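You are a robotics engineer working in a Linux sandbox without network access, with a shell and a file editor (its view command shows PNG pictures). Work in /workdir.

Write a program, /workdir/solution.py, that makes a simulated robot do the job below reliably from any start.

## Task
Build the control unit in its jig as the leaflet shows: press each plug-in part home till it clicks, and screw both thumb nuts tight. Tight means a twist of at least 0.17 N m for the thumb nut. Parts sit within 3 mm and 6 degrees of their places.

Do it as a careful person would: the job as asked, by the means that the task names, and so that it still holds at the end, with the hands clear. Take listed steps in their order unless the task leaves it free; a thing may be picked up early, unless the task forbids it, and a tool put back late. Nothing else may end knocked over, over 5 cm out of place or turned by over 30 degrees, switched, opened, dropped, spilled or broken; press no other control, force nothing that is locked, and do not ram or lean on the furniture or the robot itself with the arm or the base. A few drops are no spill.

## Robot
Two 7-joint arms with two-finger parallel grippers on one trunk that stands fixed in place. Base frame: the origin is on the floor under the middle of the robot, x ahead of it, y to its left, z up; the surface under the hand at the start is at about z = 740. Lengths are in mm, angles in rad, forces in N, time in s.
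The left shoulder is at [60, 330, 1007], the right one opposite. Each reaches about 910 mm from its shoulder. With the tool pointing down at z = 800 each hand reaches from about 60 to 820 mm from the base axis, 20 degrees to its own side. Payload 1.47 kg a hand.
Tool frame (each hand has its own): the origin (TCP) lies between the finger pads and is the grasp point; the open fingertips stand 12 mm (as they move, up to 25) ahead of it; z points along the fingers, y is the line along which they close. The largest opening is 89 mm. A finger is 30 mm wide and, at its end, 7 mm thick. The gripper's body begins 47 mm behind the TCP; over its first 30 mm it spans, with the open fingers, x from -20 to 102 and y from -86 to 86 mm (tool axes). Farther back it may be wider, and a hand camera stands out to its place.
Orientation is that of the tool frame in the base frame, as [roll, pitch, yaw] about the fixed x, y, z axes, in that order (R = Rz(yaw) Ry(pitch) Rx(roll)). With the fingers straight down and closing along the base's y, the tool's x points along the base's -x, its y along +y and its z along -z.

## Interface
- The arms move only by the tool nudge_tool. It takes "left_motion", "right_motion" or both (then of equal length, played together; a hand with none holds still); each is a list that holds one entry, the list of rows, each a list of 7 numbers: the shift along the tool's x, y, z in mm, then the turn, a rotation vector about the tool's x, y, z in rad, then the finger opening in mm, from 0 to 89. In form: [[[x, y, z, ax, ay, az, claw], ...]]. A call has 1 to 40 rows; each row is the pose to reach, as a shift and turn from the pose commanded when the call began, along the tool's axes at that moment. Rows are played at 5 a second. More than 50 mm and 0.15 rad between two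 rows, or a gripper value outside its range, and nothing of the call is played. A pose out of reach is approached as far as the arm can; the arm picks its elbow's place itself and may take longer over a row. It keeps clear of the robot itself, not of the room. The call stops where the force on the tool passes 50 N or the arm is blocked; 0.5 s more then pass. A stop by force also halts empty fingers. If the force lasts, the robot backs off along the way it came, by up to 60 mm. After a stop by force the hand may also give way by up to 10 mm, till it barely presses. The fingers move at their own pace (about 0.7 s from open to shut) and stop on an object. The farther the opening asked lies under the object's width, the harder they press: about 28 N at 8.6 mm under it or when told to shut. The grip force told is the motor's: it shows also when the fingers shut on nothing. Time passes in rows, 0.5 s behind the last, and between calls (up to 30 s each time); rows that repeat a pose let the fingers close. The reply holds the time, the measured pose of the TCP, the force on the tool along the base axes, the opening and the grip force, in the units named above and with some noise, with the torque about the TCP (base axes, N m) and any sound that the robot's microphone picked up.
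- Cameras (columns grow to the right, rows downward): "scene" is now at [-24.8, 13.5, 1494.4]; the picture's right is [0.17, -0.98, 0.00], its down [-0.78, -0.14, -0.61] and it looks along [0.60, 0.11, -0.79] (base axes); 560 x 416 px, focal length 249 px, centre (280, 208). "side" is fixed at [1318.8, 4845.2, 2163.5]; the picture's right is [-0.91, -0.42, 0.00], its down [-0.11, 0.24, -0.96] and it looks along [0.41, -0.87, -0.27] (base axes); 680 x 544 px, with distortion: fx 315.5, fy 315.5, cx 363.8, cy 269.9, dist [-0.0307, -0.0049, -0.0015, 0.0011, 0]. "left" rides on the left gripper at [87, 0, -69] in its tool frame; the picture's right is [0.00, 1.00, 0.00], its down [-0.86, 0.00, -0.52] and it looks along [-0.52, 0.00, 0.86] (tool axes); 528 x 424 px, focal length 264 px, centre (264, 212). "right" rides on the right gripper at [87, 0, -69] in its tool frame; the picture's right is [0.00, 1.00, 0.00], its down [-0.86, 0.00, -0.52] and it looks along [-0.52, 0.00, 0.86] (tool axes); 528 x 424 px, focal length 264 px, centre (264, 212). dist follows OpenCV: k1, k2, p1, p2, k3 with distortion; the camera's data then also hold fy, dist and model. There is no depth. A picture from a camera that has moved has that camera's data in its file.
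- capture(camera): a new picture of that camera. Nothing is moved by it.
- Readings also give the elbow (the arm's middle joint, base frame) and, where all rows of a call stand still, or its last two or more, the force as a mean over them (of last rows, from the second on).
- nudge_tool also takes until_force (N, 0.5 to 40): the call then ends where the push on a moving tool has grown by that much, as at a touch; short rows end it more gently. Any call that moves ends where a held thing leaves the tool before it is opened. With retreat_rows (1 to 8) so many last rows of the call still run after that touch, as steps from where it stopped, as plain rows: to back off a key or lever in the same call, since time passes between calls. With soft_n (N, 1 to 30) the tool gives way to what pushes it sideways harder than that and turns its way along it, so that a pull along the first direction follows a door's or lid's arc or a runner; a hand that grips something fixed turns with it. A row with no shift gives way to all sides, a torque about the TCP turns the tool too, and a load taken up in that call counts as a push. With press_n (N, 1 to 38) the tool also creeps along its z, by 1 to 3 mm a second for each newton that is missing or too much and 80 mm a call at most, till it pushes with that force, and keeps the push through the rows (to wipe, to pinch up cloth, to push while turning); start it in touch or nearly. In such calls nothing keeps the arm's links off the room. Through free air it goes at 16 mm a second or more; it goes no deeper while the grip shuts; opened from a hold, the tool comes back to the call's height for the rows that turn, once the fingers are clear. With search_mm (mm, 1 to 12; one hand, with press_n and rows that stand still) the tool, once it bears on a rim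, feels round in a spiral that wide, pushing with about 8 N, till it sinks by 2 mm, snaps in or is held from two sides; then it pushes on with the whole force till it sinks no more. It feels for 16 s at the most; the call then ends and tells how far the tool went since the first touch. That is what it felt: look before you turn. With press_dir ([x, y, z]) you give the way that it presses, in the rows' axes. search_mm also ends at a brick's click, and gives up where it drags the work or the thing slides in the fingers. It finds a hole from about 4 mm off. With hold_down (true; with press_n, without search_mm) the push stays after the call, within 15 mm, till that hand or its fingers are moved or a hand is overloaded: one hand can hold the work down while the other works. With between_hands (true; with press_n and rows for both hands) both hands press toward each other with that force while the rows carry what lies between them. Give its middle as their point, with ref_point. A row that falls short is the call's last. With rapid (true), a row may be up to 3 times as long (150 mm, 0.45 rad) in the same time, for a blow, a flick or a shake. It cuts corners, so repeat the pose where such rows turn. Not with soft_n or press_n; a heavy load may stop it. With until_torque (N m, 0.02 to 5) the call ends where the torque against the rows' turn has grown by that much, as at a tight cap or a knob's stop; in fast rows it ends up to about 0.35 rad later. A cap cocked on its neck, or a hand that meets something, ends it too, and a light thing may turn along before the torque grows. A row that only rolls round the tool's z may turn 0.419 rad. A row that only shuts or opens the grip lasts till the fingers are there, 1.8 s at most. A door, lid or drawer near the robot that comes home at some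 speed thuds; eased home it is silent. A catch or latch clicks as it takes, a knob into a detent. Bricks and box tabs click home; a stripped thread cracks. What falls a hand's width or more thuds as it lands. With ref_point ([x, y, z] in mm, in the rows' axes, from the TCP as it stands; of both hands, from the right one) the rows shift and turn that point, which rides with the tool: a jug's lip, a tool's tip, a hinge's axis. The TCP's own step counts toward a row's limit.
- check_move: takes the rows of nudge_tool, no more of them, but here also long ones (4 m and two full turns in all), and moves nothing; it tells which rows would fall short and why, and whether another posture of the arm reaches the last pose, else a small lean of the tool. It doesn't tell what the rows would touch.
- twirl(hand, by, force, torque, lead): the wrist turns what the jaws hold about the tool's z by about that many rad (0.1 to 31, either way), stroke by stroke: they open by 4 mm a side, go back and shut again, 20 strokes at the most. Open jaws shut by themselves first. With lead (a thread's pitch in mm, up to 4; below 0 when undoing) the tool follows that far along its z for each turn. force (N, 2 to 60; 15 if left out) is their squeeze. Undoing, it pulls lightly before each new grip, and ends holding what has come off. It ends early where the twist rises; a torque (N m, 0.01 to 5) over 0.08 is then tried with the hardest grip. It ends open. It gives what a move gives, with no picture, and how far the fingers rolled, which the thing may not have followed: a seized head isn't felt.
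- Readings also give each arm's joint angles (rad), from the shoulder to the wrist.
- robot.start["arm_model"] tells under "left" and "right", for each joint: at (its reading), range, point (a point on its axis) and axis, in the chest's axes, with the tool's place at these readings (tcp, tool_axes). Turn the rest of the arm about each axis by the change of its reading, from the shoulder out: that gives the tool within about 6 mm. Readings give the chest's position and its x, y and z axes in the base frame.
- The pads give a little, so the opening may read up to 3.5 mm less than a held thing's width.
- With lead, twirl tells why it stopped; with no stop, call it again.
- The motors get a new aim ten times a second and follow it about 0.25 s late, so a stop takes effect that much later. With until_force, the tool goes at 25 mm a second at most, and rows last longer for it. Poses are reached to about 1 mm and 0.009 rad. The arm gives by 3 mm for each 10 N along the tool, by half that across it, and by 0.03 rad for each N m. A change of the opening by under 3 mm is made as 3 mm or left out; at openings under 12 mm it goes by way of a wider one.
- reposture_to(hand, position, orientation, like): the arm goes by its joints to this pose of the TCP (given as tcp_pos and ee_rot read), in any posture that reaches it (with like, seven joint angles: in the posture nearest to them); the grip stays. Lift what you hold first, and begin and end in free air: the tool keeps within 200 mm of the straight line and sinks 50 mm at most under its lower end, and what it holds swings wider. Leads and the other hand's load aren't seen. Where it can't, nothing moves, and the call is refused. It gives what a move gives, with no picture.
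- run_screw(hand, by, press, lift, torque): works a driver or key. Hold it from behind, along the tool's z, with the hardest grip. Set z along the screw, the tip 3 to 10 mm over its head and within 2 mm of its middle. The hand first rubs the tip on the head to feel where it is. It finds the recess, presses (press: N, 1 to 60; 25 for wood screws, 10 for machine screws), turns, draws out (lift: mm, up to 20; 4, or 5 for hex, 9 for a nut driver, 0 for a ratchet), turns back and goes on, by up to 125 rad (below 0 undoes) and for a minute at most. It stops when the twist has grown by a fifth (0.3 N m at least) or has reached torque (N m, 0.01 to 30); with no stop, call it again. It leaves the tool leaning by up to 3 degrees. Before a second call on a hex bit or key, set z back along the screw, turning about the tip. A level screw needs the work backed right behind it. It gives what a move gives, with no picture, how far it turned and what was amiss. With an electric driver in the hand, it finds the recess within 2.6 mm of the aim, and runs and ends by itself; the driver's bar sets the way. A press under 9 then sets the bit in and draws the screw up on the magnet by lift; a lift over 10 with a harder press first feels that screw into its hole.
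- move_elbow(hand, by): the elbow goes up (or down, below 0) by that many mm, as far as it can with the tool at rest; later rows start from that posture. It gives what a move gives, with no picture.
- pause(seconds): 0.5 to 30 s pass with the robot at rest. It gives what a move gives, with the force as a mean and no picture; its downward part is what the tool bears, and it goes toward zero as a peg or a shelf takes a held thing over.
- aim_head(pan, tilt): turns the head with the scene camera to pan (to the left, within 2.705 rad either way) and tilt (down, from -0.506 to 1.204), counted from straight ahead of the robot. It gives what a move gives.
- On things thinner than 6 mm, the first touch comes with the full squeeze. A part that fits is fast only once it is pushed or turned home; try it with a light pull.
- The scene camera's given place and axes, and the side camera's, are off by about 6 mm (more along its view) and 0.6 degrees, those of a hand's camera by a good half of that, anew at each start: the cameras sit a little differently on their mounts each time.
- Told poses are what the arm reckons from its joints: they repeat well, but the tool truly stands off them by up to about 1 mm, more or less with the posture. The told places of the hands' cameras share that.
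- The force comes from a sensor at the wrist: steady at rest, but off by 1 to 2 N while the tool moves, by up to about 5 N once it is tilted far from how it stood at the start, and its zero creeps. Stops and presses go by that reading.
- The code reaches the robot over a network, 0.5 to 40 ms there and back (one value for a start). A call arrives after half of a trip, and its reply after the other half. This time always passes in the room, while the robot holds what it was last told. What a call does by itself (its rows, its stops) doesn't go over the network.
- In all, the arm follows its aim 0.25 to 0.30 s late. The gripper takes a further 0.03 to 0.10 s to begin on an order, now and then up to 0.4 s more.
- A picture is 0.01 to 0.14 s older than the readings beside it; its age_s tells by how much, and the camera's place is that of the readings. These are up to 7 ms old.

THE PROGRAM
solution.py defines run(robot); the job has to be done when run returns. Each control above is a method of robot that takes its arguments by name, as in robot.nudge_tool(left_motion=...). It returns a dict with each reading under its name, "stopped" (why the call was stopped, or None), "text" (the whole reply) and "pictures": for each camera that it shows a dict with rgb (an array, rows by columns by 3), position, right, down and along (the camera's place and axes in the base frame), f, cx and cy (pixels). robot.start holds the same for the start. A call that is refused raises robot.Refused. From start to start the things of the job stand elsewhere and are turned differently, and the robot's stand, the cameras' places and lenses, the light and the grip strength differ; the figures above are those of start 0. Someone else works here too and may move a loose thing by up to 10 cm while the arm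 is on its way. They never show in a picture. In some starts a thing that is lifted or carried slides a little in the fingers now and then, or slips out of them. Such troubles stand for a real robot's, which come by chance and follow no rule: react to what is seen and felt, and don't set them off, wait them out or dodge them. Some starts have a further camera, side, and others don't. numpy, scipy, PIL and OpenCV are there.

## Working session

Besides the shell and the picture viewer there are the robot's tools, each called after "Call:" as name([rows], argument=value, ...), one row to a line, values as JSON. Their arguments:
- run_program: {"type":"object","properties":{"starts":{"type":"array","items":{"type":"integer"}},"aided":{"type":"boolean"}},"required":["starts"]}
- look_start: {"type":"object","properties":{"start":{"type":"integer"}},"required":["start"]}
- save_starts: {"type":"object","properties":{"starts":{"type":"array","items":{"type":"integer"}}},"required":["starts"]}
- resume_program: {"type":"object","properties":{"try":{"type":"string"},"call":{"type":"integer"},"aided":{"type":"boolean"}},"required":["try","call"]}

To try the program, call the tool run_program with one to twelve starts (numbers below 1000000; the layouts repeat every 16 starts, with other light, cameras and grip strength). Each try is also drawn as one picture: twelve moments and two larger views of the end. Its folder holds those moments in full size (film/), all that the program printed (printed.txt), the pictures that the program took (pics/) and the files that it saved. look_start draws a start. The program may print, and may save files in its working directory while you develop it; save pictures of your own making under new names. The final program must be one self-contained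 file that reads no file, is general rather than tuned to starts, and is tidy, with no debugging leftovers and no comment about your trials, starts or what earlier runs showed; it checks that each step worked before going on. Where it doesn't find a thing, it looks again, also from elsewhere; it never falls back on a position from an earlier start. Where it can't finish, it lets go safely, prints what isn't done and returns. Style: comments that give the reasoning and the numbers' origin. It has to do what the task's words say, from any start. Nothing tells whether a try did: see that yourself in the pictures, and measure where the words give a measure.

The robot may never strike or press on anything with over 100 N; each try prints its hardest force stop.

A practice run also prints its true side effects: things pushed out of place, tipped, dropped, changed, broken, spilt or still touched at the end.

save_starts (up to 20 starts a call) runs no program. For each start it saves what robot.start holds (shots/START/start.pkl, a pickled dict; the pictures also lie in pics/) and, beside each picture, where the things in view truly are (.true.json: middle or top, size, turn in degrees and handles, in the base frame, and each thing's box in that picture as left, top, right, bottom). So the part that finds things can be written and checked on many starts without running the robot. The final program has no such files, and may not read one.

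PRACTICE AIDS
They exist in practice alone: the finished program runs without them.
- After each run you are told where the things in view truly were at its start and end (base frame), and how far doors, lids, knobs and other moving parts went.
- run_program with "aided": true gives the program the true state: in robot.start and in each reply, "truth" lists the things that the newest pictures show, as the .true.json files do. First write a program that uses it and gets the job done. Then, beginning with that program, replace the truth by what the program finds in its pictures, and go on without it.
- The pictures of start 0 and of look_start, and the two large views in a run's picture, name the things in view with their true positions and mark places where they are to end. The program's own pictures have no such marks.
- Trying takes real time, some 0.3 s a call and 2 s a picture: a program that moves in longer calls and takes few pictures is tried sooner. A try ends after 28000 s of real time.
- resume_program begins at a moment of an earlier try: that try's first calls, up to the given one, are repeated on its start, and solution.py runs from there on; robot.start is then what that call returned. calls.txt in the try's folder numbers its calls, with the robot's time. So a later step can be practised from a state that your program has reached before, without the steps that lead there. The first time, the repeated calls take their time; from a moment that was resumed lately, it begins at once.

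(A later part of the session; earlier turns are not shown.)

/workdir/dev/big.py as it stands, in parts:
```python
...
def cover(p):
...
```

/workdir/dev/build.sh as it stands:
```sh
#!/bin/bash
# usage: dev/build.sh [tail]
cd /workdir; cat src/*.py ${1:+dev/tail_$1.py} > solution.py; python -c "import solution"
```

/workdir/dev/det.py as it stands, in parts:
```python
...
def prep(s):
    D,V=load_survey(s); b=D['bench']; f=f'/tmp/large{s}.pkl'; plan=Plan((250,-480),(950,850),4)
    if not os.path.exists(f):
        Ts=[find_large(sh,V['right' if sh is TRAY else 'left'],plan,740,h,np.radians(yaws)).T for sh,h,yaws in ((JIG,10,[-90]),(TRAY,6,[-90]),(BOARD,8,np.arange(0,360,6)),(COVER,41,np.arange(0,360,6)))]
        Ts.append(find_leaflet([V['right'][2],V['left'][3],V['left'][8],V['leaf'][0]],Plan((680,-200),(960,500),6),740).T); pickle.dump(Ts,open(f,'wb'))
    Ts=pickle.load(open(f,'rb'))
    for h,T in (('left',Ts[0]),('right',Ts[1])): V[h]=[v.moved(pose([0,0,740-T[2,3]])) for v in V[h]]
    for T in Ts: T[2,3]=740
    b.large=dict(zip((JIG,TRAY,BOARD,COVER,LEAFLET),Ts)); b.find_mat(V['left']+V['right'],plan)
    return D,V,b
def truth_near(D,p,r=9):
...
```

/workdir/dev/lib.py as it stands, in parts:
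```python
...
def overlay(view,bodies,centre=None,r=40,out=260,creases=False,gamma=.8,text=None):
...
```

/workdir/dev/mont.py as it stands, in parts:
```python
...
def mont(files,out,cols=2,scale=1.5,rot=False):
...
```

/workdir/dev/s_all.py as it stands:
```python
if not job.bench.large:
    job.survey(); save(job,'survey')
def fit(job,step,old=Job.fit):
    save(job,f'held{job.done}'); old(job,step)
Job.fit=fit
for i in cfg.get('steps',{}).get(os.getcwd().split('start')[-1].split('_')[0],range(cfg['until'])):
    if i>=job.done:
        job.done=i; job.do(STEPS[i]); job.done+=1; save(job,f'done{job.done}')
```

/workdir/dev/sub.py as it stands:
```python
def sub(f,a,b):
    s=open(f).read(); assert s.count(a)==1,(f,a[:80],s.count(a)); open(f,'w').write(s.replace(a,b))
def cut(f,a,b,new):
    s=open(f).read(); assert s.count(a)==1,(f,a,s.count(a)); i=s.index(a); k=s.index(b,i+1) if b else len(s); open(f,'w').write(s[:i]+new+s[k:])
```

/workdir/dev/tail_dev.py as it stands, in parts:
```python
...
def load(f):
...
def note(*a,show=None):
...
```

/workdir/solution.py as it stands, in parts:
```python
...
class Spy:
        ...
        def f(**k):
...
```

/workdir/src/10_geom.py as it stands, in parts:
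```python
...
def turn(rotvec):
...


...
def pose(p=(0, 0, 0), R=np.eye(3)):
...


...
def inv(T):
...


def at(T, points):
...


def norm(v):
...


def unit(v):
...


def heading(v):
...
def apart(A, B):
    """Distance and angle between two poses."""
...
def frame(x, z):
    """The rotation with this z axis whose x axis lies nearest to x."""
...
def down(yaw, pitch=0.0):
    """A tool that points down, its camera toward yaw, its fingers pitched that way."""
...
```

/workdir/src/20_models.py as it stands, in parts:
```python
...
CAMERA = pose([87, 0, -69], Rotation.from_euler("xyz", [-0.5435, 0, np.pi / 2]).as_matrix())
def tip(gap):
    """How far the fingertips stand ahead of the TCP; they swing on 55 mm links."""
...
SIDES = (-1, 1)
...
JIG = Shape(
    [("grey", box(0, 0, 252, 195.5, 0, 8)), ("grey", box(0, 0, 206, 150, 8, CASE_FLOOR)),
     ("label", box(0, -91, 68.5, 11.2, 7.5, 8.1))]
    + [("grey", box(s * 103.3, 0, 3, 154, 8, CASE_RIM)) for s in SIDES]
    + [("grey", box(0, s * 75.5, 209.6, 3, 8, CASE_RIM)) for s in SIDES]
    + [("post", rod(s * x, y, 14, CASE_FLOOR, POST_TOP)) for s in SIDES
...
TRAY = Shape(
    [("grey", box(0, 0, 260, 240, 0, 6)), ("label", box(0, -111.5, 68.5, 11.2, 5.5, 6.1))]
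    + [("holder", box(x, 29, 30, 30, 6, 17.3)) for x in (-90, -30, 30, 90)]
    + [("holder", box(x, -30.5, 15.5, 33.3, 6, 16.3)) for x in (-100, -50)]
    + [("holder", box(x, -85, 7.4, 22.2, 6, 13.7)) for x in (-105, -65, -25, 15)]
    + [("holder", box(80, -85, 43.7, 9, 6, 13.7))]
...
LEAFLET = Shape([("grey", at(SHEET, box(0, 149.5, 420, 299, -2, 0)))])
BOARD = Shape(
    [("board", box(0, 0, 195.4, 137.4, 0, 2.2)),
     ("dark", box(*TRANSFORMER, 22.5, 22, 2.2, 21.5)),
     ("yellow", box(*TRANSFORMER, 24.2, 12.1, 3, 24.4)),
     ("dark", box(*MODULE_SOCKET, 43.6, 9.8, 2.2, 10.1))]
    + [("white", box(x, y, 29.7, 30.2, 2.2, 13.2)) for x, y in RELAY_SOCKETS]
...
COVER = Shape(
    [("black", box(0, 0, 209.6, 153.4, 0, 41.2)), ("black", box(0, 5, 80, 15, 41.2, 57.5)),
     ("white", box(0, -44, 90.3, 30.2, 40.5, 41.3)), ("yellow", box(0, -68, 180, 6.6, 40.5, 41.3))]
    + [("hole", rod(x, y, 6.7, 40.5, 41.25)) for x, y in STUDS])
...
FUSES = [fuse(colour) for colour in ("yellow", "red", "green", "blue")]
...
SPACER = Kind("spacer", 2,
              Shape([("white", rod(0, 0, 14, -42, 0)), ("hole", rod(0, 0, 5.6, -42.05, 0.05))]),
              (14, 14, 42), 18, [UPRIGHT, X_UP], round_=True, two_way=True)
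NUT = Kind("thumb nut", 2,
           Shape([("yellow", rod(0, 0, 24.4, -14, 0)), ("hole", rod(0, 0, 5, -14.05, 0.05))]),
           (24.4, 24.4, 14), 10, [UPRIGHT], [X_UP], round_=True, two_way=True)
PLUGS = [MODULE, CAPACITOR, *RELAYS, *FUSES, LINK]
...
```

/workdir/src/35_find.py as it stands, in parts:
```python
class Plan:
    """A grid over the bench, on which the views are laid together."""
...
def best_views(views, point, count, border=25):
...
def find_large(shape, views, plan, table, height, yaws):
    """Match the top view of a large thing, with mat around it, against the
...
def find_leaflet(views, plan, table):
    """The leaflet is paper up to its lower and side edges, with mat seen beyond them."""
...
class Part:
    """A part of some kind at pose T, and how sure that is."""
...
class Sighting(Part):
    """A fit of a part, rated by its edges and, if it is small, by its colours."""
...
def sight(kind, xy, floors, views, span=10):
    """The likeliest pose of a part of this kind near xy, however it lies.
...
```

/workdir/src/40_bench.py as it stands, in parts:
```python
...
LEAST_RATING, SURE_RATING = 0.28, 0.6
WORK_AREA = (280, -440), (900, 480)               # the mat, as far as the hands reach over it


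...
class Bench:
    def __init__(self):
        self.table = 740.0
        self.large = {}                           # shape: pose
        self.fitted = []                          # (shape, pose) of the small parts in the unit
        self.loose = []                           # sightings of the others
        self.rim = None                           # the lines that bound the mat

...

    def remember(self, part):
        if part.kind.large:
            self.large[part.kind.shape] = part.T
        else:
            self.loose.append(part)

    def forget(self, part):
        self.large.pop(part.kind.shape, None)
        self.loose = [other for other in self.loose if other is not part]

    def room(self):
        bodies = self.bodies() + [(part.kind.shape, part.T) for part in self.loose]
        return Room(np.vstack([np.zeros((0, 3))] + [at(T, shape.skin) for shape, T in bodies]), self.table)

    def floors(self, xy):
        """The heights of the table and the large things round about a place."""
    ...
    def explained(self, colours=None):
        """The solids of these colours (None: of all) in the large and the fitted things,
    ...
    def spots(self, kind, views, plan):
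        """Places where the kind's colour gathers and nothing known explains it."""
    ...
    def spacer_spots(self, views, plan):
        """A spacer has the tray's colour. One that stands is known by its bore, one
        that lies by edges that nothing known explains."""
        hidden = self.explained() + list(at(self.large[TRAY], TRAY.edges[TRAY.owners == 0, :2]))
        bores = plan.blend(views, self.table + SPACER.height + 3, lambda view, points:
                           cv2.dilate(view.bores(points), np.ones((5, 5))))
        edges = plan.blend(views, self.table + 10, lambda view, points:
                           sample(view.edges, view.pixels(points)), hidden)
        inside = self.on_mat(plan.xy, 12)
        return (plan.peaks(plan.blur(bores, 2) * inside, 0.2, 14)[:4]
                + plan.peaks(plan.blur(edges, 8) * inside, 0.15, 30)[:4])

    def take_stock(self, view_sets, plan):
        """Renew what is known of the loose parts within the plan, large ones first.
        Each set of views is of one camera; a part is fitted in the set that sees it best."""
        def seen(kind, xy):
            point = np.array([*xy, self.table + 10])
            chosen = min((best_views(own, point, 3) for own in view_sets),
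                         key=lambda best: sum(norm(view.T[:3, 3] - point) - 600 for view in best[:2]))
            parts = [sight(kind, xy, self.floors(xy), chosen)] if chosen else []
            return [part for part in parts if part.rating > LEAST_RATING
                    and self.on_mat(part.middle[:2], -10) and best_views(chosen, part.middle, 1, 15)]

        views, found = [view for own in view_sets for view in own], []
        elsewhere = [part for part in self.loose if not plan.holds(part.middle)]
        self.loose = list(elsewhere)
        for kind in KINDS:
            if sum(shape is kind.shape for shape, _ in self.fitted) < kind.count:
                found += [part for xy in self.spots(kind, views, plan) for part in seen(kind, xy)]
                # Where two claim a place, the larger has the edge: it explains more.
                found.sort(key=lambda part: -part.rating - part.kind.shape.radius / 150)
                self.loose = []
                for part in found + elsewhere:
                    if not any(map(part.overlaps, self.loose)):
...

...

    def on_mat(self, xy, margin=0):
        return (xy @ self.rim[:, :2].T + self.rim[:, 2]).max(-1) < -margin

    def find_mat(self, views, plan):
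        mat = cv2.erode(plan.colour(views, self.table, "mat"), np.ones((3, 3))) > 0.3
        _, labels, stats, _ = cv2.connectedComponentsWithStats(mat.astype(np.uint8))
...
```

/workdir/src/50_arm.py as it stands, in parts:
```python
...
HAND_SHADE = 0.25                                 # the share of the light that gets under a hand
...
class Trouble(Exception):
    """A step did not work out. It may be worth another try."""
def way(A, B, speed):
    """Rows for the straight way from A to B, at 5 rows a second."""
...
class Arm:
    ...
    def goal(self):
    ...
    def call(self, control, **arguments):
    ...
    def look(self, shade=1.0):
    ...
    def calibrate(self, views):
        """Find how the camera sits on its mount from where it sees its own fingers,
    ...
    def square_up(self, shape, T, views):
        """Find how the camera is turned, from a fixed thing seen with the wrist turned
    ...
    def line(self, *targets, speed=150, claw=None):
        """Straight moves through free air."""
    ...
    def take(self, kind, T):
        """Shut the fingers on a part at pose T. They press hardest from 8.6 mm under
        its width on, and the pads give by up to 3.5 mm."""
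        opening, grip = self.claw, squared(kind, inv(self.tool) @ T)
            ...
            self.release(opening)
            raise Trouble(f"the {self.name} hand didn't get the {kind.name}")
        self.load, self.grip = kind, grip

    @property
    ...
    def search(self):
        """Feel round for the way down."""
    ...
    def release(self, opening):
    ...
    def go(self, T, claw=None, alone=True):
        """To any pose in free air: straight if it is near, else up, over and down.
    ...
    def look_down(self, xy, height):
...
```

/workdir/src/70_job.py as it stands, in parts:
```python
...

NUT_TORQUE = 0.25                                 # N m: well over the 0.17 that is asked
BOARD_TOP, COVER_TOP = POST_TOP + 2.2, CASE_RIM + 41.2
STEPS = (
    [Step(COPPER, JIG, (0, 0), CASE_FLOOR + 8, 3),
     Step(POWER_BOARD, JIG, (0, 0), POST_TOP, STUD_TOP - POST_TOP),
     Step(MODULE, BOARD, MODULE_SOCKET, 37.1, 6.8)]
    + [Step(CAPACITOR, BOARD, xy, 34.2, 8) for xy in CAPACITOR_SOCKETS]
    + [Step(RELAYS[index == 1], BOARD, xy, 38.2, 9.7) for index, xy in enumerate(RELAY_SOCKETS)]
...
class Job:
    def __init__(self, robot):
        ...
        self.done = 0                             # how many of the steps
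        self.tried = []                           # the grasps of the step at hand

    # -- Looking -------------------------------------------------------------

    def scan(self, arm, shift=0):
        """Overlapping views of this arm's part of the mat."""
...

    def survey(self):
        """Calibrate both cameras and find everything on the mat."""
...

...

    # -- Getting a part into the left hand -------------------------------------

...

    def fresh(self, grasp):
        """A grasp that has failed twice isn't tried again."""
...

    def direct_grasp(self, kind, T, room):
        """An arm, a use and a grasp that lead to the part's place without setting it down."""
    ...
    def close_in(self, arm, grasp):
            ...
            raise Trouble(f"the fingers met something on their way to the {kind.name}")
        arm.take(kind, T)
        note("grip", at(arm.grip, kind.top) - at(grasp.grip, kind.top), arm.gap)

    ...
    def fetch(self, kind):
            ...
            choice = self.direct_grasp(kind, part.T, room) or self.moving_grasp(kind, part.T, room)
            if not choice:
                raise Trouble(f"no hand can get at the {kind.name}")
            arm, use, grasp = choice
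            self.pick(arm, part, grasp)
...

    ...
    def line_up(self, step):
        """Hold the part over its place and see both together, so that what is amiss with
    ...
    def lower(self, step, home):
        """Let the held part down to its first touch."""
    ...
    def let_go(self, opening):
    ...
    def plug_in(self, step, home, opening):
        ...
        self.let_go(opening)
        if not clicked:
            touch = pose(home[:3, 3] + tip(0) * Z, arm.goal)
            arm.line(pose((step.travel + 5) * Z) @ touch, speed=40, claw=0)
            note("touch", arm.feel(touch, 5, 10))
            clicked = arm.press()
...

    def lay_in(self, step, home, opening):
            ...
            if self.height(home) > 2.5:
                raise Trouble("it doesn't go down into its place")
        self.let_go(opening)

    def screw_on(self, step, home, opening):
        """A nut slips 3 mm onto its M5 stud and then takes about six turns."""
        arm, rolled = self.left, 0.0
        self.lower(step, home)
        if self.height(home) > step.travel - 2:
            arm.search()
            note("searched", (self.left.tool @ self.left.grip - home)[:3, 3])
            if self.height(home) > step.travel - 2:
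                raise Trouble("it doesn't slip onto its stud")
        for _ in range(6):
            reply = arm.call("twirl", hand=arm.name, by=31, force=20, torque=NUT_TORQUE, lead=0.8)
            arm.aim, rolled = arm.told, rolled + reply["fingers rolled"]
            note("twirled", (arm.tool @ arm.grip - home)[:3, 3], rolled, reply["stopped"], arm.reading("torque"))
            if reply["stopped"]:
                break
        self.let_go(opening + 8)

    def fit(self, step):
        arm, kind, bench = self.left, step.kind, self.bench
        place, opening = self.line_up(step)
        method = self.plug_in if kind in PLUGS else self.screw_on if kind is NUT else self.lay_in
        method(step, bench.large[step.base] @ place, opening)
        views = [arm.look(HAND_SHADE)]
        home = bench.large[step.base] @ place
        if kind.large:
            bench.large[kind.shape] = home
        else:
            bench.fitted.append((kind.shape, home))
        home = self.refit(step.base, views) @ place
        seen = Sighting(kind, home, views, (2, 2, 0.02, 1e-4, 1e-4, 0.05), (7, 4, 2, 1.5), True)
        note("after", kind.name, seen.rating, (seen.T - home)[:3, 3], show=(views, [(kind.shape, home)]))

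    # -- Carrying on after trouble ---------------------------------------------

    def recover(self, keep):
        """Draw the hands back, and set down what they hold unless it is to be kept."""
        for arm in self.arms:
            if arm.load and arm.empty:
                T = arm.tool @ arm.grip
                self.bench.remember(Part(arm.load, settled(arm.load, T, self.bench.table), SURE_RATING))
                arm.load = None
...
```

```bash
cd /workdir/dev; cat > why.py <<'E'
from ck import *
import det
def why(s,k,p):
    D,V,b=det.prep(s); plan=Plan(*WORK_AREA,2); p=np.array(p,float); A=V['left']+V['right']
    sp=b.spots(k,A,plan); print(s,k.name,'spots',[int(norm(x-p[:2])) for x in sp],end=' ')
    ims=[]
    for h in V:
        ch=best_views(V[h],np.array([*p[:2],750]),3)
        if ch: S=sight(k,p[:2],b.floors(p[:2]),ch); print(h,len(ch),round(S.rating,2),(S.middle-p).round(),end=' '); ims+=[overlay(v,[(k.shape,S.T)],p,32,130,text=f'{s} {h}') for v in ch]
    b.take_stock([V['left'],V['right']],plan); print([(q.kind.name,round(q.rating,2),(q.middle-p).round()) for q in b.loose if norm(q.middle-p)<35]); return ims
if __name__=='__main__':
    mont(why(39,SPACER,[652,-195,767])+why(42,SPACER,[493,-144,767])+why(40,BLACK_RELAY,[363,84,754])+why(43,FUSES[2],[345,79,742]),'../v/m.png',11,1)
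E
python why.py; python -c "
import pickle
for o in pickle.load(open('/tmp/det.pkl','rb')):
    if o['rank']>=0: print(o['s'],o['k'],o['mid'].round(),round(o['r'],2),o['t'] and o['t']['name'])"
```

```text
39 spacer spots [678, 677, 344, 82, 59, 211, 224, 256] right 3 0.89 [-2. -1.  3.] leaf 1 0.59 [  1. -13. -14.] []
42 spacer spots [674, 215, 284, 281, 134, 172, 81, 269] right 3 0.8 [-3.  0.  2.] leaf 1 0.93 [-1.  2. -0.] []
40 black relay spots [482, 438, 310, 3, 396, 593] left 1 0.8 [-1. -1. -0.] right 2 0.48 [-2.  0.  3.] [('yellow fuse', np.float64(0.64), array([ 5., -6.,  2.]))]
43 green fuse spots [1] left 1 0.52 [-1. -1.  0.] right 2 0.18 [-1.  3.  1.] []
35 yellow fuse [ 828. -349.  750.] 0.29 None
35 spacer [812. 103. 843.] 0.41 None
40 yellow fuse [368.  78. 756.] 0.64 black relay
42 black relay [559. 409. 756.] 0.35 None
43 spacer [814.  94. 833.] 0.39 None
45 yellow fuse [373.  54. 759.] 0.44 None
46 spacer [535.  27. 767.] 0.47 None
46 spacer [787.  91. 827.] 0.4 None
```

View /workdir/v/m.png

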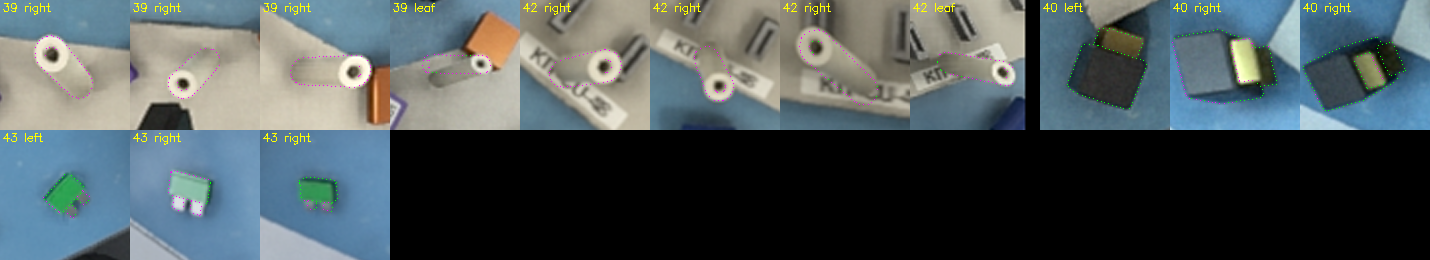

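```bash
cd /workdir; python - <<'E'
import sys; sys.path.insert(0,'dev')
from sub import *
cut('src/40_bench.py','        def seen(kind, xy):','        views, found =','''        def seen(kind, xy):
            point, parts = np.array([*xy, self.table + 10]), []
            for chosen in sorted((best_views(own, point, 3) for own in view_sets),
                                 key=lambda best: sum(norm(view.T[:3, 3] - point) - 600 for view in best[:2])):
                if chosen and all(part.rating < SURE_RATING for part in parts):
                    part = sight(kind, xy, self.floors(xy), chosen)
                    part.rating -= 0.12 * (len(chosen) == 1)      # one view is easier to satisfy
                    if (part.rating > LEAST_RATING and self.on_mat(part.middle[:2], -10)
                            and best_views(chosen, part.middle, 1, 15)):
                        parts.append(part)
            return parts

''')
sub('src/40_bench.py','radius / 150','radius / 55')
sub('src/40_bench.py','''                found += [part for xy in self.spots(kind, views, plan) for part in seen(kind, xy)]
''','''                spots = [xy for xy in self.spots(kind, views, plan) if not self.on_leaflet(xy)]
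                found += [part for xy in spots for part in seen(kind, xy)]
''')
sub('src/40_bench.py','''    def on_mat(self''','''    def on_leaflet(self, xy):
        place = at(inv(self.large[LEAFLET]), [*xy, self.table])
        return abs(place[0]) < LEAFLET.high[0] and place[1] > 0

    def on_mat(self''')
sub('src/40_bench.py','0.2, 14)[:4]','0.15, 14)[:8]')
sub('src/40_bench.py','np.ones((5, 5))))\n        edges','np.ones((5, 5))), self.explained({"board", "post"}))\n        edges')
E
cd dev; timeout 570 python det.py | cut -c1-250
```

```text
time 143.1484889984131 317 missed [(45, 'black relay', [370.0, 65.0, 754.0])] short [(45, 'black relay')]
logic module 16 good [0.5  0.56 0.63] extra 0 [] tilt off 0
black relay 47 good [0.49 0.56 0.72] extra 2 [0.35 0.46] tilt off 1
orange relay 16 good [0.57 0.64 0.73] extra 0 [] tilt off 0
copper block 16 good [0.62 0.64 0.74] extra 0 [] tilt off 0
capacitor 32 good [0.58 0.61 0.71] extra 0 [] tilt off 0
thumb nut 32 good [0.33 0.42 0.59] extra 0 [] tilt off 0
bus link 32 good [0.39 0.44 0.56] extra 0 [] tilt off 2
yellow fuse 16 good [0.64 0.65 0.78] extra 1 [0.44] tilt off 0
red fuse 16 good [0.47 0.62 0.7 ] extra 0 [] tilt off 0
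green fuse 16 good [0.41 0.43 0.51] extra 0 [] tilt off 1
blue fuse 16 good [0.47 0.56 0.65] extra 0 [] tilt off 0
spacer 32 good [0.64 0.75 1.01] extra 27 [0.44 0.51 0.53] tilt off 0
```

```bash
cd /workdir; python - <<'E'
import sys; sys.path.insert(0,'dev')
from sub import *
sub('src/40_bench.py','''            if sum(shape is kind.shape for shape, _ in self.fitted) < kind.count:
''','''            if self.wanted(kind):
''')
sub('src/40_bench.py','''                        self.loose.append(part)

    def free_places''','''                        self.loose.append(part)
        self.loose = [part for part in self.loose if part.rating > SURE_RATING or part in self.known(part.kind)]

    def free_places''')
sub('src/40_bench.py','''    def remember(self''','''    def wanted(self, kind):
        return kind.count - sum(shape is kind.shape for shape, _ in self.fitted)

    def known(self, kind):
        """The loose parts of a kind, as many as are still to be fitted, surest first."""
        parts = [part for part in self.loose if part.kind is kind]
        return sorted(parts, key=lambda part: -part.rating)[:self.wanted(kind)]

    def remember(self''')
sub('src/40_bench.py','''                    part.rating -= 0.12 * (len(chosen) == 1)      # one view is easier to satisfy
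''','''                    # One view is easier to satisfy, and each empty grasp there raises doubt.
                    doubts = sum(norm(part.middle - place) < 15 for place in self.empty_places)
                    part.rating -= 0.12 * (len(chosen) == 1) + 0.04 * doubts
''')
sub('src/40_bench.py','''        self.rim = None ''','''        self.empty_places = []                    # where the fingers have shut on nothing
        self.rim = None ''')
cut('src/70_job.py','    def survey(self):','    # -- Getting a part','''    def survey(self, shift):
        """Calibrate both cameras and find everything on the mat."""
        bench = self.bench
        views = {arm: arm.calibrate(self.scan(arm, shift)) for arm in (self.right, self.left)}
        bench.find_mat(views[self.left] + views[self.right])
        eye = np.array([640.0 + shift, 150, 1150])
        R = down(heading(eye - self.left.chain.shoulder), 0.8)
        self.left.go(pose(eye - R @ CAMERA[:3, 3], R))
        far = [view for own in views.values() for view in own if view.T[0, 3] > 650]
        bench.settle(LEAFLET, find_leaflet(far + [self.left.look()], Plan(*BEHIND_WORK, 6), bench.table))
        for shape in (JIG, TRAY, BOARD, COVER):
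            bench.seek(shape, views[self.right if shape is TRAY else self.left], MAT_AREA)
        if len(bench.large) < 5:
            raise Trouble("the jig, the tray, the board, the cover or the leaflet wasn't found")
        for arm, shape in ((self.left, JIG), (self.right, TRAY)):
            bench.large[shape], views[arm] = arm.square_up(shape, bench.large[shape], views[arm])
        bench.take_stock(list(views.values()), Plan(*WORK_AREA, 2))

    def search_mat(self):
        """Look over all of the mat again, each time from other places."""
        self.searches += 1
        views = [self.scan(arm, SHIFTS[self.searches % len(SHIFTS)]) for arm in self.arms]
        self.bench.seek(TRAY, views[1], MAT_AREA)
        for step in STEPS[self.done:]:
            if step.kind.large:
                self.bench.seek(step.kind.shape, views[0], MAT_AREA)
        self.bench.take_stock(views, Plan(*WORK_AREA, 2))

    def examine(self, part):
        """Look closely at where a part is thought to be, from over both its ends, with the
        hand that is likely to take it. Returns the part as it is seen there, or None."""
        bench, xy, along = self.bench, part.middle[:2], part.T[:3, 2]
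        choice = self.direct_grasp(part.kind, part.T, bench.room())
        arm = choice[0] if choice else min(self.arms, key=lambda arm: norm(part.middle - arm.chain.shoulder))
        if abs(along[2]) > 0.7:
            along = np.cross(Z, part.middle - arm.chain.shoulder)
        along = unit(along @ turn(0.4 * (self.searches % 3) * Z) * [1, 1, 0])[:2]
        views = [arm.look_down(xy + side * 75 * along, 190) for side in SIDES]
        for reach in (30, 110):                   # someone may have moved it by 10 cm
            bench.take_stock([views], Plan(xy - reach - 40, xy + reach + 40, 2))
            for again in bench.known(part.kind):
                if norm(again.middle[:2] - xy) < reach:
                    return again if reach == 30 else None
        return None

    def locate(self, kind):
        for _ in range(6):
            if not self.bench.known(kind):
                self.search_mat()
            # Of like parts, one that has given trouble waits for its turn.
            for part in sorted(self.bench.known(kind), key=lambda part: self.troubles(part.middle))[:1]:
                part = self.examine(part)
                if part:
                    return part
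        raise Trouble(f"no {kind.name} was found")

    def locate_large(self, kind):
        bench, arm, shape = self.bench, self.left, kind.shape
        for _ in range(3):
            place = bench.large[shape][:3, 3]
            across = unit(np.cross(Z, place - arm.chain.shoulder))
            views = [arm.look_down(place + side * 70 * across, 270) for side in SIDES]
            if not bench.seek(shape, views, (place - 260, place + 260)):
                self.search_mat()
            elif norm(bench.large[shape][:3, 3] - place) < 40:
                return Part(kind, bench.large[shape])
        raise Trouble(f"the {kind.name} wasn't found")

''')
sub('src/70_job.py','def scan(self, arm, shift=0):','def scan(self, arm, shift):')
sub('src/70_job.py','''        self.tried = []                           # the grasps of the step at hand
''','''        self.searches = 0                         # how often the mat was gone over again
        self.tried, self.awkward = [], []         # in this step: grasps made, parts out of reach
''')
sub('src/70_job.py','''    def fresh(self, grasp):''','''    def troubles(self, place):
        """How often a part at this place has defied the hands."""
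        grasps = sum(norm(tool[:2, 3] - place[:2]) < 35 for tool in self.tried)
        return grasps // 2 + sum(norm(other - place) < 20 for other in self.awkward)

    def fresh(self, grasp):''')
sub('src/70_job.py','''            if not choice:
''','''            if not choice:
                self.awkward.append(part.middle)
''')
sub('src/70_job.py','''        self.tried = []
''','''        self.tried, self.awkward = [], []
''')
sub('src/70_job.py','''        arm.take(kind, T)
''','''        if not arm.take(kind, T):
            self.bench.empty_places.append(at(T, kind.shape.middle))
            raise Trouble(f"the {arm.name} hand didn't get the {kind.name}")
''')
sub('src/50_arm.py','''            raise Trouble(f"the {self.name} hand didn't get the {kind.name}")
        self.load, self.grip = kind, grip
''','''            return False
        self.load, self.grip = kind, grip
        return True
''')
sub('src/50_arm.py','''"""Shut the fingers on a part at pose T. They press hardest from 8.6 mm under
        its width on, and the pads give by up to 3.5 mm."""''','''"""Shut the fingers on a part at pose T; returns whether they hold it. They press
        hardest from 8.6 mm under its width on, and the pads give by up to 3.5 mm."""''')
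sub('src/70_job.py','NUT_TORQUE = ','SHIFTS = (0, -30, 30, -15, 15)                    # of the viewpoints, from one scan to the next\nNUT_TORQUE = ')
sub('src/40_bench.py','''WORK_AREA = (280, -440), (900, 480)               # the mat, as far as the hands reach over it
''','''MAT_AREA = (250, -480), (950, 850)                # opposite corners, as are the next two
WORK_AREA = (280, -440), (900, 480)               # the mat, as far as the hands reach over it
BEHIND_WORK = (680, -200), (960, 500)
''')
sub('src/40_bench.py','''    def find_mat(self, views, plan):
''','''    def find_mat(self, views):
        plan = Plan(*MAT_AREA, 4)
''')
sub('src/40_bench.py','''    def room(self):''','''    def settle(self, shape, fit):
        """Note where a large thing stands on the table, if the fit is good enough."""
        note("settle", fit and fit.support, fit and fit.T[:3, 3])
        if fit and fit.support > 0.13:
            self.large[shape] = pose([*fit.T[:2, 3], self.table], fit.T)
            return True
        return False

    def seek(self, shape, views, area):
        """Find a large thing. The jig and the tray face the robot; the others lie any way."""
        yaws = np.radians(range(-120, -59, 6) if shape in (JIG, TRAY) else range(0, 360, 6))
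        height = 41 if shape is COVER else 8      # of most of what shows from above
        return self.settle(shape, find_large(shape, views, Plan(*area, 4), self.table, height, yaws))

    def room(self):''')
cut('src/70_job.py','    def screw_on(self','    # -- Carrying on after trouble','''    def screw_on(self, step, home, opening):
        """A nut slips 3 mm onto its stud and then takes about six turns. It is tight once
        a fresh grip, too, meets the torque at once."""
        arm = self.left
        self.lower(step, home)
        if self.height(home) > step.travel - 2:
            arm.search()
            note("searched", (self.left.tool @ self.left.grip - home)[:3, 3])
            if self.height(home) > step.travel - 2:
                raise Trouble("it doesn't slip onto its stud")
        arm.release(opening + 4)
        # The wrist turns about the stud, with the fingertips 6 mm over the cover.
        tool = pose(home[:3, 3] + (tip(opening) + 6 - NUT.height) * Z, frame(arm.goal[:3, 0], -Z))
        for _ in range(8):
            arm.line(pose(3 * Z) @ tool, tool, tool, speed=20)
            reply = arm.call("twirl", hand=arm.name, by=31, force=20, torque=NUT_TORQUE, lead=NUT_PITCH)
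            arm.aim, arm.claw, stop = arm.told, opening + 7, reply["stopped"] or ""
            note("twirled", (arm.tool - tool)[:3, 3], reply["fingers rolled"], stop, reply.get("heard"))
            tight = "torque" in stop and reply["fingers rolled"] < 1.5
            if tight or arm.gap < NUT.body[0] - 4:
                break
        self.let_go(opening + 7)
        return tight

    def fit(self, step):
        """Put the held part in its place. A plug's click shows that it is home; anything
        else has to be seen there once it is let go."""
        arm, kind, bench = self.left, step.kind, self.bench
        place, opening = self.line_up(step)
        method = self.plug_in if kind in PLUGS else self.screw_on if kind is NUT else self.lay_in
        fast = method(step, bench.large[step.base] @ place, opening)
        views = [arm.look(HAND_SHADE)]
        home = bench.large[step.base] @ place
        seen = Sighting(kind, home, views, (2, 2, 0.02, 1e-4, 1e-4, 0.05), (7, 4, 2, 1.5), True)
        note("after", kind.name, seen.rating, (seen.T - home)[:3, 3], show=(views, [(kind.shape, home)]))
        if not fast or kind not in PLUGS and (seen.rating < 0.15 or apart(seen.T, home)[0] > 2.6):
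            bench.remember(Part(kind, home))
            raise Trouble("it isn't home")
        if kind.large:
            bench.large[kind.shape] = home
        else:
            bench.fitted.append((kind.shape, home))

''')
sub('src/70_job.py','''        if not clicked:
            self.bench.remember(Part(step.kind, home))
            raise Trouble("it didn't click")
''','''        return clicked
''')
sub('src/70_job.py','''                raise Trouble("it doesn't go down into its place")
        self.let_go(opening)
''','''                raise Trouble("it doesn't go down into its place")
        self.let_go(opening)
        return True
''')
sub('dev/s_all.py','job.survey()','job.survey(0)')
sub('dev/det.py',"V['right'],plan)\n","V['right'])\n")
E
echo '{"script":"s_all.py","until":20,"steps":{"34":[1,15,16,17,18,19],"36":[0,1,13,17,18,19],"46":[1,9,10,13,14],"39":[1,4,11,12,14]}}' > dev/cfg.json; dev/build.sh dev
```

```text
(no output)
```

Call:
run_program(starts=[34,36,46,39], aided=true)

```text
start 34: the program ran to its end; ended at 301 s after 201 calls; force stops 0; side effects: none; picture: runs/016_start34/film.png
truly, at the start (base frame, mm): copper block middle [677.0, 54.0, 744.0], turned 7.0 degrees; power board middle [457.0, 603.0, 752.0], turned -120.0 degrees; unit cover middle [759.0, 534.0, 769.0], turned 111.0 degrees; white spacer middle [461.0, -155.0, 767.0], turned 106.0 degrees; white spacer middle [620.0, 175.0, 761.0], turned -100.0 degrees; black relay middle [663.0, 244.0, 754.0], turned 102.0 degrees; orange relay middle [482.0, -205.0, 760.0], turned -114.0 degrees; black relay middle [577.0, -112.0, 760.0], turned 118.0 degrees; black relay middle [793.0, -129.0, 754.0], turned -56.0 degrees; yellow fuse middle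 [391.0, 51.0, 742.0], turned 102.0 degrees; red fuse middle [326.0, -104.0, 742.0], turned 80.0 degrees; green fuse middle [710.0, -43.0, 742.0], turned -153.0 degrees; blue fuse middle [412.0, -109.0, 757.0], turned -90.0 degrees; bus link middle [368.0, 118.0, 746.0], turned -80.0 degrees; bus link middle [353.0, 170.0, 746.0], turned -106.0 degrees; logic module middle [595.0, 35.0, 749.0], turned -92.0 degrees
truly, at the end (base frame, mm): copper block middle [677.0, 54.0, 744.0], turned 7.0 degrees; unit cover middle [509.0, 199.0, 795.0], turned -90.0 degrees; black relay middle [663.0, 244.0, 754.0], turned 102.0 degrees; orange relay middle [482.0, -205.0, 760.0], turned -107.0 degrees; black relay middle [577.0, -112.0, 760.0], turned 117.0 degrees; black relay middle [793.0, -129.0, 754.0], turned -56.0 degrees; bus link middle [368.0, 118.0, 746.0], turned -80.0 degrees; bus link middle [353.0, 170.0, 746.0], turned -106.0 degrees; logic module middle [595.0, 35.0, 749.0], turned -92.0 degrees; blue capacitor middle [657.0, 113.0, 749.0], turned 72.0 degrees; blue capacitor middle [396.0, -273.0, 749.0], turned -64.0 degrees; thumb nut middle [515.0, 283.0, 818.0], turned -135.0 degrees; unit case middle [504.0, 199.0, 781.0], turned -90.0 degrees; leaflet middle [873.0, 158.0, 873.0], turned -94.0 degrees; unit parts holder middle [500.0, -100.0, 748.0], turned -90.0 degrees
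 @ place, opening)
  File "solution.py", line 1900, in screw_on
    reply = arm.call("twirl", hand=arm.name, by=31, force=20, torque=NUT_TORQUE, lead=NUT_PITCH)
                                                                                      ^^^^^^^^^
NameError: name 'NUT_PITCH' is not defined
done 18

start 36: the program ran to its end; ended at 476 s after 301 calls; force stops 0; side effects: none; picture: runs/016_start36/film.png
truly, at the start (base frame, mm): copper block middle [641.0, -270.0, 750.0], turned -81.0 degrees; power board middle [481.0, 448.0, 752.0], turned -85.0 degrees; unit cover middle [695.0, 517.0, 769.0], turned 168.0 degrees; white spacer middle [498.0, -352.0, 761.0], turned -52.0 degrees; white spacer middle [397.0, 163.0, 761.0], turned 82.0 degrees; black relay middle [412.0, -163.0, 757.0], turned 180.0 degrees; orange relay middle [749.0, -146.0, 754.0], turned -4.0 degrees; black relay middle [396.0, 70.0, 754.0], turned -103.0 degrees; black relay middle [552.0, -272.0, 760.0], turned -75.0 degrees; yellow fuse middle [424.0, 2.0, 742.0], turned 46.0 degrees; red fuse middle [406.0, 268.0, 742.0], turned -79.0 degrees; green fuse middle [646.0, -344.0, 742.0], turned 16.0 degrees; blue fuse middle [398.0, -288.0, 742.0], turned 157.0 degrees; bus link middle [537.0, -84.0, 752.0], turned -114.0 degrees; bus link middle [731.0, 95.0, 746.0], turned -39.0 degrees; logic module middle [741.0, -223.0, 744.0], turned 53.0 degrees
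truly, at the end (base frame, mm): power board middle [561.0, 151.0, 772.0], turned -90.0 degrees; unit cover middle [559.0, 150.0, 795.0], turned -90.0 degrees; white spacer middle [498.0, -352.0, 761.0], turned -52.0 degrees; white spacer middle [397.0, 163.0, 761.0], turned 82.0 degrees; black relay middle [412.0, -164.0, 757.0], turned 180.0 degrees; orange relay middle [749.0, -146.0, 754.0], turned -4.0 degrees; black relay middle [396.0, 70.0, 754.0], turned -103.0 degrees; black relay middle [552.0, -272.0, 760.0], turned -76.0 degrees; red fuse middle [406.0, 268.0, 742.0], turned -79.0 degrees; blue fuse middle [398.0, -288.0, 742.0], turned 157.0 degrees; bus link middle [538.0, -84.0, 752.0], turned -117.0 degrees; logic module middle [741.0, -223.0, 744.0], turned 53.0 degrees; blue capacitor middle [683.0, -103.0, 752.0], turned 116.0 degrees; thumb nut middle [403.0, -61.0, 747.0], turned 155.0 degrees; blue capacitor middle [734.0, -70.0, 749.0], turned 157.0 degrees; thumb nut middle [565.0, 234.0, 818.0], turned 45.0 degrees
 @ place, opening)
  File "solution.py", line 1900, in screw_on
    reply = arm.call("twirl", hand=arm.name, by=31, force=20, torque=NUT_TORQUE, lead=NUT_PITCH)
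                                                                                      ^^^^^^^^^
NameError: name 'NUT_PITCH' is not defined
done 18

start 46: the program ran to its end; ended at 470 s after 314 calls; force stops 0; side effects: none; picture: runs/016_start46/film.png
truly, at the start (base frame, mm): copper block middle [514.0, -179.0, 744.0], turned -3.0 degrees; power board middle [460.0, 576.0, 752.0], turned -17.0 degrees; unit cover middle [735.0, 604.0, 769.0], turned -136.0 degrees; white spacer middle [684.0, 154.0, 761.0], turned 149.0 degrees; white spacer middle [670.0, 65.0, 761.0], turned 166.0 degrees; black relay middle [475.0, 20.0, 760.0], turned 69.0 degrees; orange relay middle [384.0, 88.0, 760.0], turned 165.0 degrees; black relay middle [655.0, 334.0, 754.0], turned 104.0 degrees; black relay middle [703.0, -107.0, 754.0], turned 104.0 degrees; yellow fuse middle [628.0, -91.0, 745.0], turned 0.0 degrees; red fuse middle [655.0, 262.0, 742.0], turned -80.0 degrees; green fuse middle [642.0, 216.0, 742.0], turned 162.0 degrees; blue fuse middle [363.0, 146.0, 742.0], turned -57.0 degrees; bus link middle [575.0, 0.0, 752.0], turned -179.0 degrees; bus link middle [594.0, -206.0, 746.0], turned -44.0 degrees; logic module middle [432.0, -39.0, 750.0], turned -160.0 degrees
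truly, at the end (base frame, mm): copper block middle [514.0, -179.0, 744.0], turned -3.0 degrees; power board middle [511.0, 300.0, 772.0], turned -90.0 degrees; unit cover middle [735.0, 604.0, 769.0], turned -136.0 degrees; white spacer middle [684.0, 154.0, 761.0], turned 149.0 degrees; white spacer middle [670.0, 65.0, 761.0], turned 166.0 degrees; black relay middle [475.0, 20.0, 760.0], turned 72.0 degrees; orange relay middle [384.0, 88.0, 760.0], turned 165.0 degrees; black relay middle [703.0, -107.0, 754.0], turned 104.0 degrees; red fuse middle [468.0, 353.0, 773.0], turned -90.0 degrees; blue fuse middle [363.0, 146.0, 742.0], turned -57.0 degrees; bus link middle [467.0, 224.0, 774.0], turned -90.0 degrees; bus link middle [467.0, 260.0, 774.0], turned -90.0 degrees; logic module middle [432.0, -39.0, 750.0], turned -160.0 degrees; blue capacitor middle [561.0, 47.0, 755.0], turned -3.0 degrees; thumb nut middle [480.0, 153.0, 747.0], turned 12.0 degrees; blue capacitor middle [386.0, 275.0, 749.0], turned 91.0 degrees
done 15

start 39: the program ran to its end; ended at 480 s after 321 calls; force stops 0; side effects: none; picture: runs/016_start39/film.png
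truly, at the start (base frame, mm): copper block middle [668.0, -248.0, 750.0], turned -55.0 degrees; power board middle [458.0, 490.0, 752.0], turned -96.0 degrees; unit cover middle [661.0, 482.0, 769.0], turned 180.0 degrees; white spacer middle [652.0, -195.0, 767.0], turned 140.0 degrees; white spacer middle [589.0, -144.0, 767.0], turned -104.0 degrees; black relay middle [385.0, -155.0, 754.0], turned 44.0 degrees; orange relay middle [538.0, -231.0, 760.0], turned -94.0 degrees; black relay middle [704.0, 52.0, 754.0], turned 164.0 degrees; black relay middle [726.0, -231.0, 754.0], turned 98.0 degrees; yellow fuse middle [490.0, -42.0, 748.0], turned 19.0 degrees; red fuse middle [410.0, 45.0, 742.0], turned 25.0 degrees; green fuse middle [398.0, -207.0, 742.0], turned 117.0 degrees; blue fuse middle [408.0, -40.0, 742.0], turned -137.0 degrees; bus link middle [521.0, -357.0, 746.0], turned 71.0 degrees; bus link middle [464.0, -237.0, 757.0], turned 116.0 degrees; logic module middle [642.0, -133.0, 750.0], turned -53.0 degrees
truly, at the end (base frame, mm): copper block middle [668.0, -248.0, 750.0], turned -55.0 degrees; power board middle [561.0, 149.0, 772.0], turned -90.0 degrees; unit cover middle [661.0, 482.0, 769.0], turned 180.0 degrees; white spacer middle [652.0, -195.0, 767.0], turned 140.0 degrees; white spacer middle [589.0, -144.0, 767.0], turned -104.0 degrees; black relay middle [385.0, -155.0, 754.0], turned 44.0 degrees; orange relay middle [538.0, -231.0, 760.0], turned -94.0 degrees; black relay middle [726.0, -231.0, 754.0], turned 98.0 degrees; yellow fuse middle [490.0, -42.0, 748.0], turned 19.0 degrees; green fuse middle [518.0, 175.0, 773.0], turned -90.0 degrees; blue fuse middle [518.0, 148.0, 773.0], turned -90.0 degrees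; bus link middle [517.0, 73.0, 774.0], turned -90.0 degrees; bus link middle [464.0, -237.0, 757.0], turned 116.0 degrees; logic module middle [642.0, -133.0, 750.0], turned -53.0 degrees; blue capacitor middle [425.0, 96.0, 749.0], turned 140.0 degrees; thumb nut middle [510.0, -174.0, 753.0], turned 74.0 degrees
done 15
```

```bash
cd /workdir; cat > dev/names.py <<'E'
import ast,builtins,sys,symtable
src=open('/workdir/solution.py').read(); top=symtable.symtable(src,'s','exec'); G={s.get_name() for s in top.get_symbols() if s.is_assigned() or s.is_imported() or s.is_namespace()}|set(dir(builtins)); used=set()
def walk(t):
    for s in t.get_symbols():
        if s.is_referenced() and (s.is_global() or t is top):
            used.add(s.get_name())
            if s.get_name() not in G: print('UNDEFINED',s.get_name(),'in',t.get_name())
    for c in t.get_children(): walk(c)
walk(top)
if len(sys.argv)>1:
    print('unused',sorted(G-used-set(dir(builtins))))
    T=ast.parse(src); A={n.attr for n in ast.walk(T) if isinstance(n,ast.Attribute) and isinstance(n.ctx,ast.Load)}
    print('unused attrs',{n.attr for n in ast.walk(T) if isinstance(n,ast.Attribute) and isinstance(n.ctx,ast.Store)}-A,{f.name for c in T.body if isinstance(c,ast.ClassDef) for f in c.body if isinstance(f,ast.FunctionDef)}-A)
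E
echo 'python dev/names.py' >> dev/build.sh
sed -i 's/^NUT_TORQUE = .*/&\nNUT_PITCH = 0.8                                   # an M5 thread/' src/70_job.py; dev/build.sh dev
for s in 34 36 46 39; do echo == $s; dev/lg 016_start$s | grep -v "settle\| take \|set down" | sed 's/\] \[[0-9. ]* \([0-9.]*\)\] \([0-9]*\)$/] \1 \2/; s/ {}//' | tail -n +5 | head -42; done;  dev/lg 016_start36 | grep settle | cut -d' ' -f3 | tr '\n' ' '
```

```text
== 34
[107] lowered [0.4 0.5 0.6]
[110] after spacer 0.55 [-0.9 1. 0.]
[128] held spacer [7.9 5.3 3.2 2.7 1.6 2.9] [-0.2 0 -0.1] [0. 0.01 0.]
[130] lowered [0.1 0.2 51.4]
[131] bear 9 {'search_mm': 3} [1.1 -0.1 0.7] 812.8 0
[132] bear 1 [0.4 0.2 2.7] 812.8 0
[133] searched [-0.1 0.6 0.1]
[136] after spacer 0.52 [-1.2 1. 0.]
cover: the left arm stopped: stopped in row 3 (left hand): the held thing left the tool; the commanded pose is now the measured on
[167] held cover [8.9 8.9 8.8 8.8 8.7 8.7] [-0.2 0 0.3] [0.002 0.004 0.001]
[170] lowered [0.5 -0.1 0.4]
[173] after cover 0.78 [-0.1 -0.1 0.]
[195] held thumb nut [4.5 2.9 4.5 1.8 2.2 1.6] [0.054 0 -0.081] [0 -0.008 -0.]
[197] lowered [0.2 -0.2 6.2]
[198] bear 9 {'search_mm': 3} [0.9 -0.6 1.6] 841.2 0
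[199] bear 1 [0.9 -0.3 0.6] 841.2 0
[199] searched [-2.6 -0.5 4.4]
NameError: name 'NUT_PITCH' is not defined
real 389.64256739616394
== 36
[131] bear 9 {'search_mm': 3} [3.5 -0.8 7.7] 782.9 0
[132] bear 1 [7.3 -1.3 0.] 783.1 0
[133] searched [-1.1 0 0.5]
[136] after copper block 0.81 [-0.8 0 0.]
[156] held power board [6.9 6.8 6.8 6.7 6.5 3.] [-0.7 0 0.3] [-0.001 0.003 -0.]
[159] lowered [0.1 -0.4 -0.6]
[162] after power board 0.73 [-0.2 0.2 -0.]
[217] held bus link [1.2 1.1 -0.5 -1.3 -1.2 -1.9] [0.1 0 1.5] [0 0.005 -0.]
[220] lowered [0. 0.1 1.1]
[221] bear 10 [-1.9 0.4 11.7] 808.3 0
[222] bear 18 [-1.2 -0.6 16.8] 808.2 0
[223] bear 24 [-2.8 1.1 23.3] 806.7 1
[224] bear 1 [-0.1 -0.4 0.6] 807. 1
[224] pressed -0.28 True
[227] after bus link 0.59 [-0.7 0.5 0.]
[245] held cover [9. 8.9 8.9 8.8 8.8 8.7] [-0.2 0 0.4] [0. 0.003 0.002]
[248] lowered [-0.3 0 0.1]
[251] after cover 0.7 [-0.5 -0.2 -0.]
[295] held thumb nut [3.7 6. 2.8 5.8 1.2 2.] [0.1 0 3.8] [0. -0.008 0.]
[297] lowered [0 -0.3 8.1]
[298] bear 9 {'search_mm': 3} [0.3 -1.1 -0.1] 844.9 1
[299] bear 1 [-0.9 -0.5 1.9] 844.9 1
[299] searched [-1.2 0 3.7]
NameError: name 'NUT_PITCH' is not defined
real 578.9141898155212
== 46
[142] lowered [0.5 0.2 5.]
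[143] bear 10 [-1.7 0.6 9.6] 807.2 0
[144] bear 18 [-2.4 0.2 18.2] 806. 0
[145] bear 24 [-2.8 1.3 25.8] 801.8 1
[146] bear 1 [-1.7 1.9 1.5] 801.9 1
[146] pressed -0.26 True
[149] after yellow fuse 0.56 [0.3 0.4 0.]
[206] held red fuse [2.1 0.1 2. 0 -2.9 0.1] [-0.1 0 -0.4] [0. 0.001 0.]
[208] lowered [0.8 -0.1 6.4]
[209] bear 9 {'search_mm': 3} [-4.3 -0.2 10.] 804.6 1
[210] bear 1 [0. -0.1 0.3] 804.7 1
[211] bear 10 [-1.5 1.3 9.4] 804.6 1
[212] bear 18 [-1.7 -0.7 18.] 804.5 1
[213] bear 24 [-1.7 0.7 22.6] 804.4 1
[214] bear 29 [-1.6 -0.9 28.7] 800.1 2
[215] bear 1 [-3. 0.6 1.7] 800. 2
[215] pressed -2.1 True
[218] after red fuse 0.52 [-0.2 1.8 0.]
[254] held bus link [2.6 2.6 0.8 0.4 0.1 -0.5] [-0.2 0 1.] [0. -0.002 0.]
[256] lowered [-0.3 0.2 7.4]
[257] bear 10 [-1.5 -0.4 8.3] 806.6 2
[258] bear 18 [-2.3 0.4 16.7] 806.5 2
[259] bear 24 [-2.5 0.9 24.8] 805.7 2
[260] bear 29 [-0.4 -0.2 29.1] 804.2 2
[261] bear 34 [-0.4 0.8 30.8] 798.5 3
[262] bear 1 [0. -0.1 -0.2] 799.9 3
[262] pressed -5.84 True
[265] after bus link 0.61 [-1.6 0.2 0.]
[303] held bus link [2.6 2.6 0.9 -0.6 0.1 -0.5] [-0.1 0 0.] [0 0.009 0.]
[306] lowered [-0.2 0 0.9]
[307] bear 10 [-1.2 0.7 9.5] 806.2 3
[308] bear 18 [-2.8 -0.2 18.3] 806.1 3
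[309] bear 24 [-2. 0.4 24.3] 805.1 3
[310] bear 29 [-2.1 0.1 27.] 802.1 4
[311] bear 1 [-2.5 -0.7 1.8] 802.5 4
[311] pressed -2.76 True
[314] after bus link 0.63 [-0.9 0.3 0.]
real 613.9144849777222
== 39
[156] held capacitor [7.3 4.7 7.1 3.9 1.5 1.3] [-0.1 0 0.2] [0 0.006 0.]
[158] lowered [0.2 -0.2 6.3]
[159] bear 10 [-1.7 0.1 10.9] 811. 0
[160] bear 18 [-1.5 0.2 17.9] 809.7 0
[161] bear 24 [-0.7 0.2 22.1] 805. 0
[162] bear 29 [-2.2 0.8 29.7] 795.3 0
[163] bear 34 [-0.8 0.8 33.7] 795.2 0
[164] bear 38 [-1.1 0.5 37.9] 795.2 0
[165] bear 38 [-1. 0.5 37.9] 795.2 0
[166] bear 1 [0.2 -1.8 0.6] 795.1 0
[166] pressed -10.58 False
[170] touch 0.0
[171] bear 10 [-0.9 0.8 9.8] 821.1 0
[172] bear 18 [0.2 2.5 16.6] 818.7 1
[173] bear 1 [0. 0.2 0.4] 819.2 1
[176] after capacitor 0.47 [-0.6 -0.1 0.]
[216] held green fuse [0.6 -1.7 -0.2 -1.9 -4.4 -1.7] [-0.1 0 -0.3] [0. 0.002 -0.]
[218] lowered [0.6 0 5.7]
[219] bear 10 [-0.7 -0.3 9.9] 807.7 1
[220] bear 18 [-1.9 0.5 19.2] 806.9 1
[221] bear 24 [-1.1 2.3 23.6] 802.4 2
[222] bear 1 [-0.7 1.1 2.2] 802.4 2
[222] pressed -0.09 True
[225] after green fuse 0.46 [-0.3 -0.3 0.]
[264] held blue fuse [1. -1.1 0.6 -1.3 -4.1 -1.1] [-0.1 0 -0.4] [0. 0.002 -0.]
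[266] lowered [0.5 -0.1 5.]
[267] bear 10 [-0.1 -0.3 9.2] 807. 2
[268] bear 18 [-2.7 1.7 18.6] 802.1 3
[269] bear 1 [-2.2 0.4 2.8] 802. 3
[269] pressed -0.31 True
[272] after blue fuse 0.49 [0 -0.2 0.]
[310] held bus link [0.2 0 -1.4 -2.3 -2.2 -2.7] [0. 0 0.9] [0 0.003 0.]
[313] lowered [-0.4 -0.4 1.5]
[314] bear 10 [-2.5 0.3 9.4] 807.7 3
[315] bear 18 [-2.2 1.2 16.7] 807.6 3
[316] bear 24 [-3.3 2. 23.9] 807.1 3
[317] bear 29 [-2.5 1.2 27.7] 803.4 4
[318] bear 1 [-1. 0.2 0.9] 803.9 4
[318] pressed -2.35 True
[321] after bus link 0.58 [-1.2 -0.1 0.]
real 580.500547170639
0.43 0.32 0.33 0.4 0.47 0.41 0.51 
```

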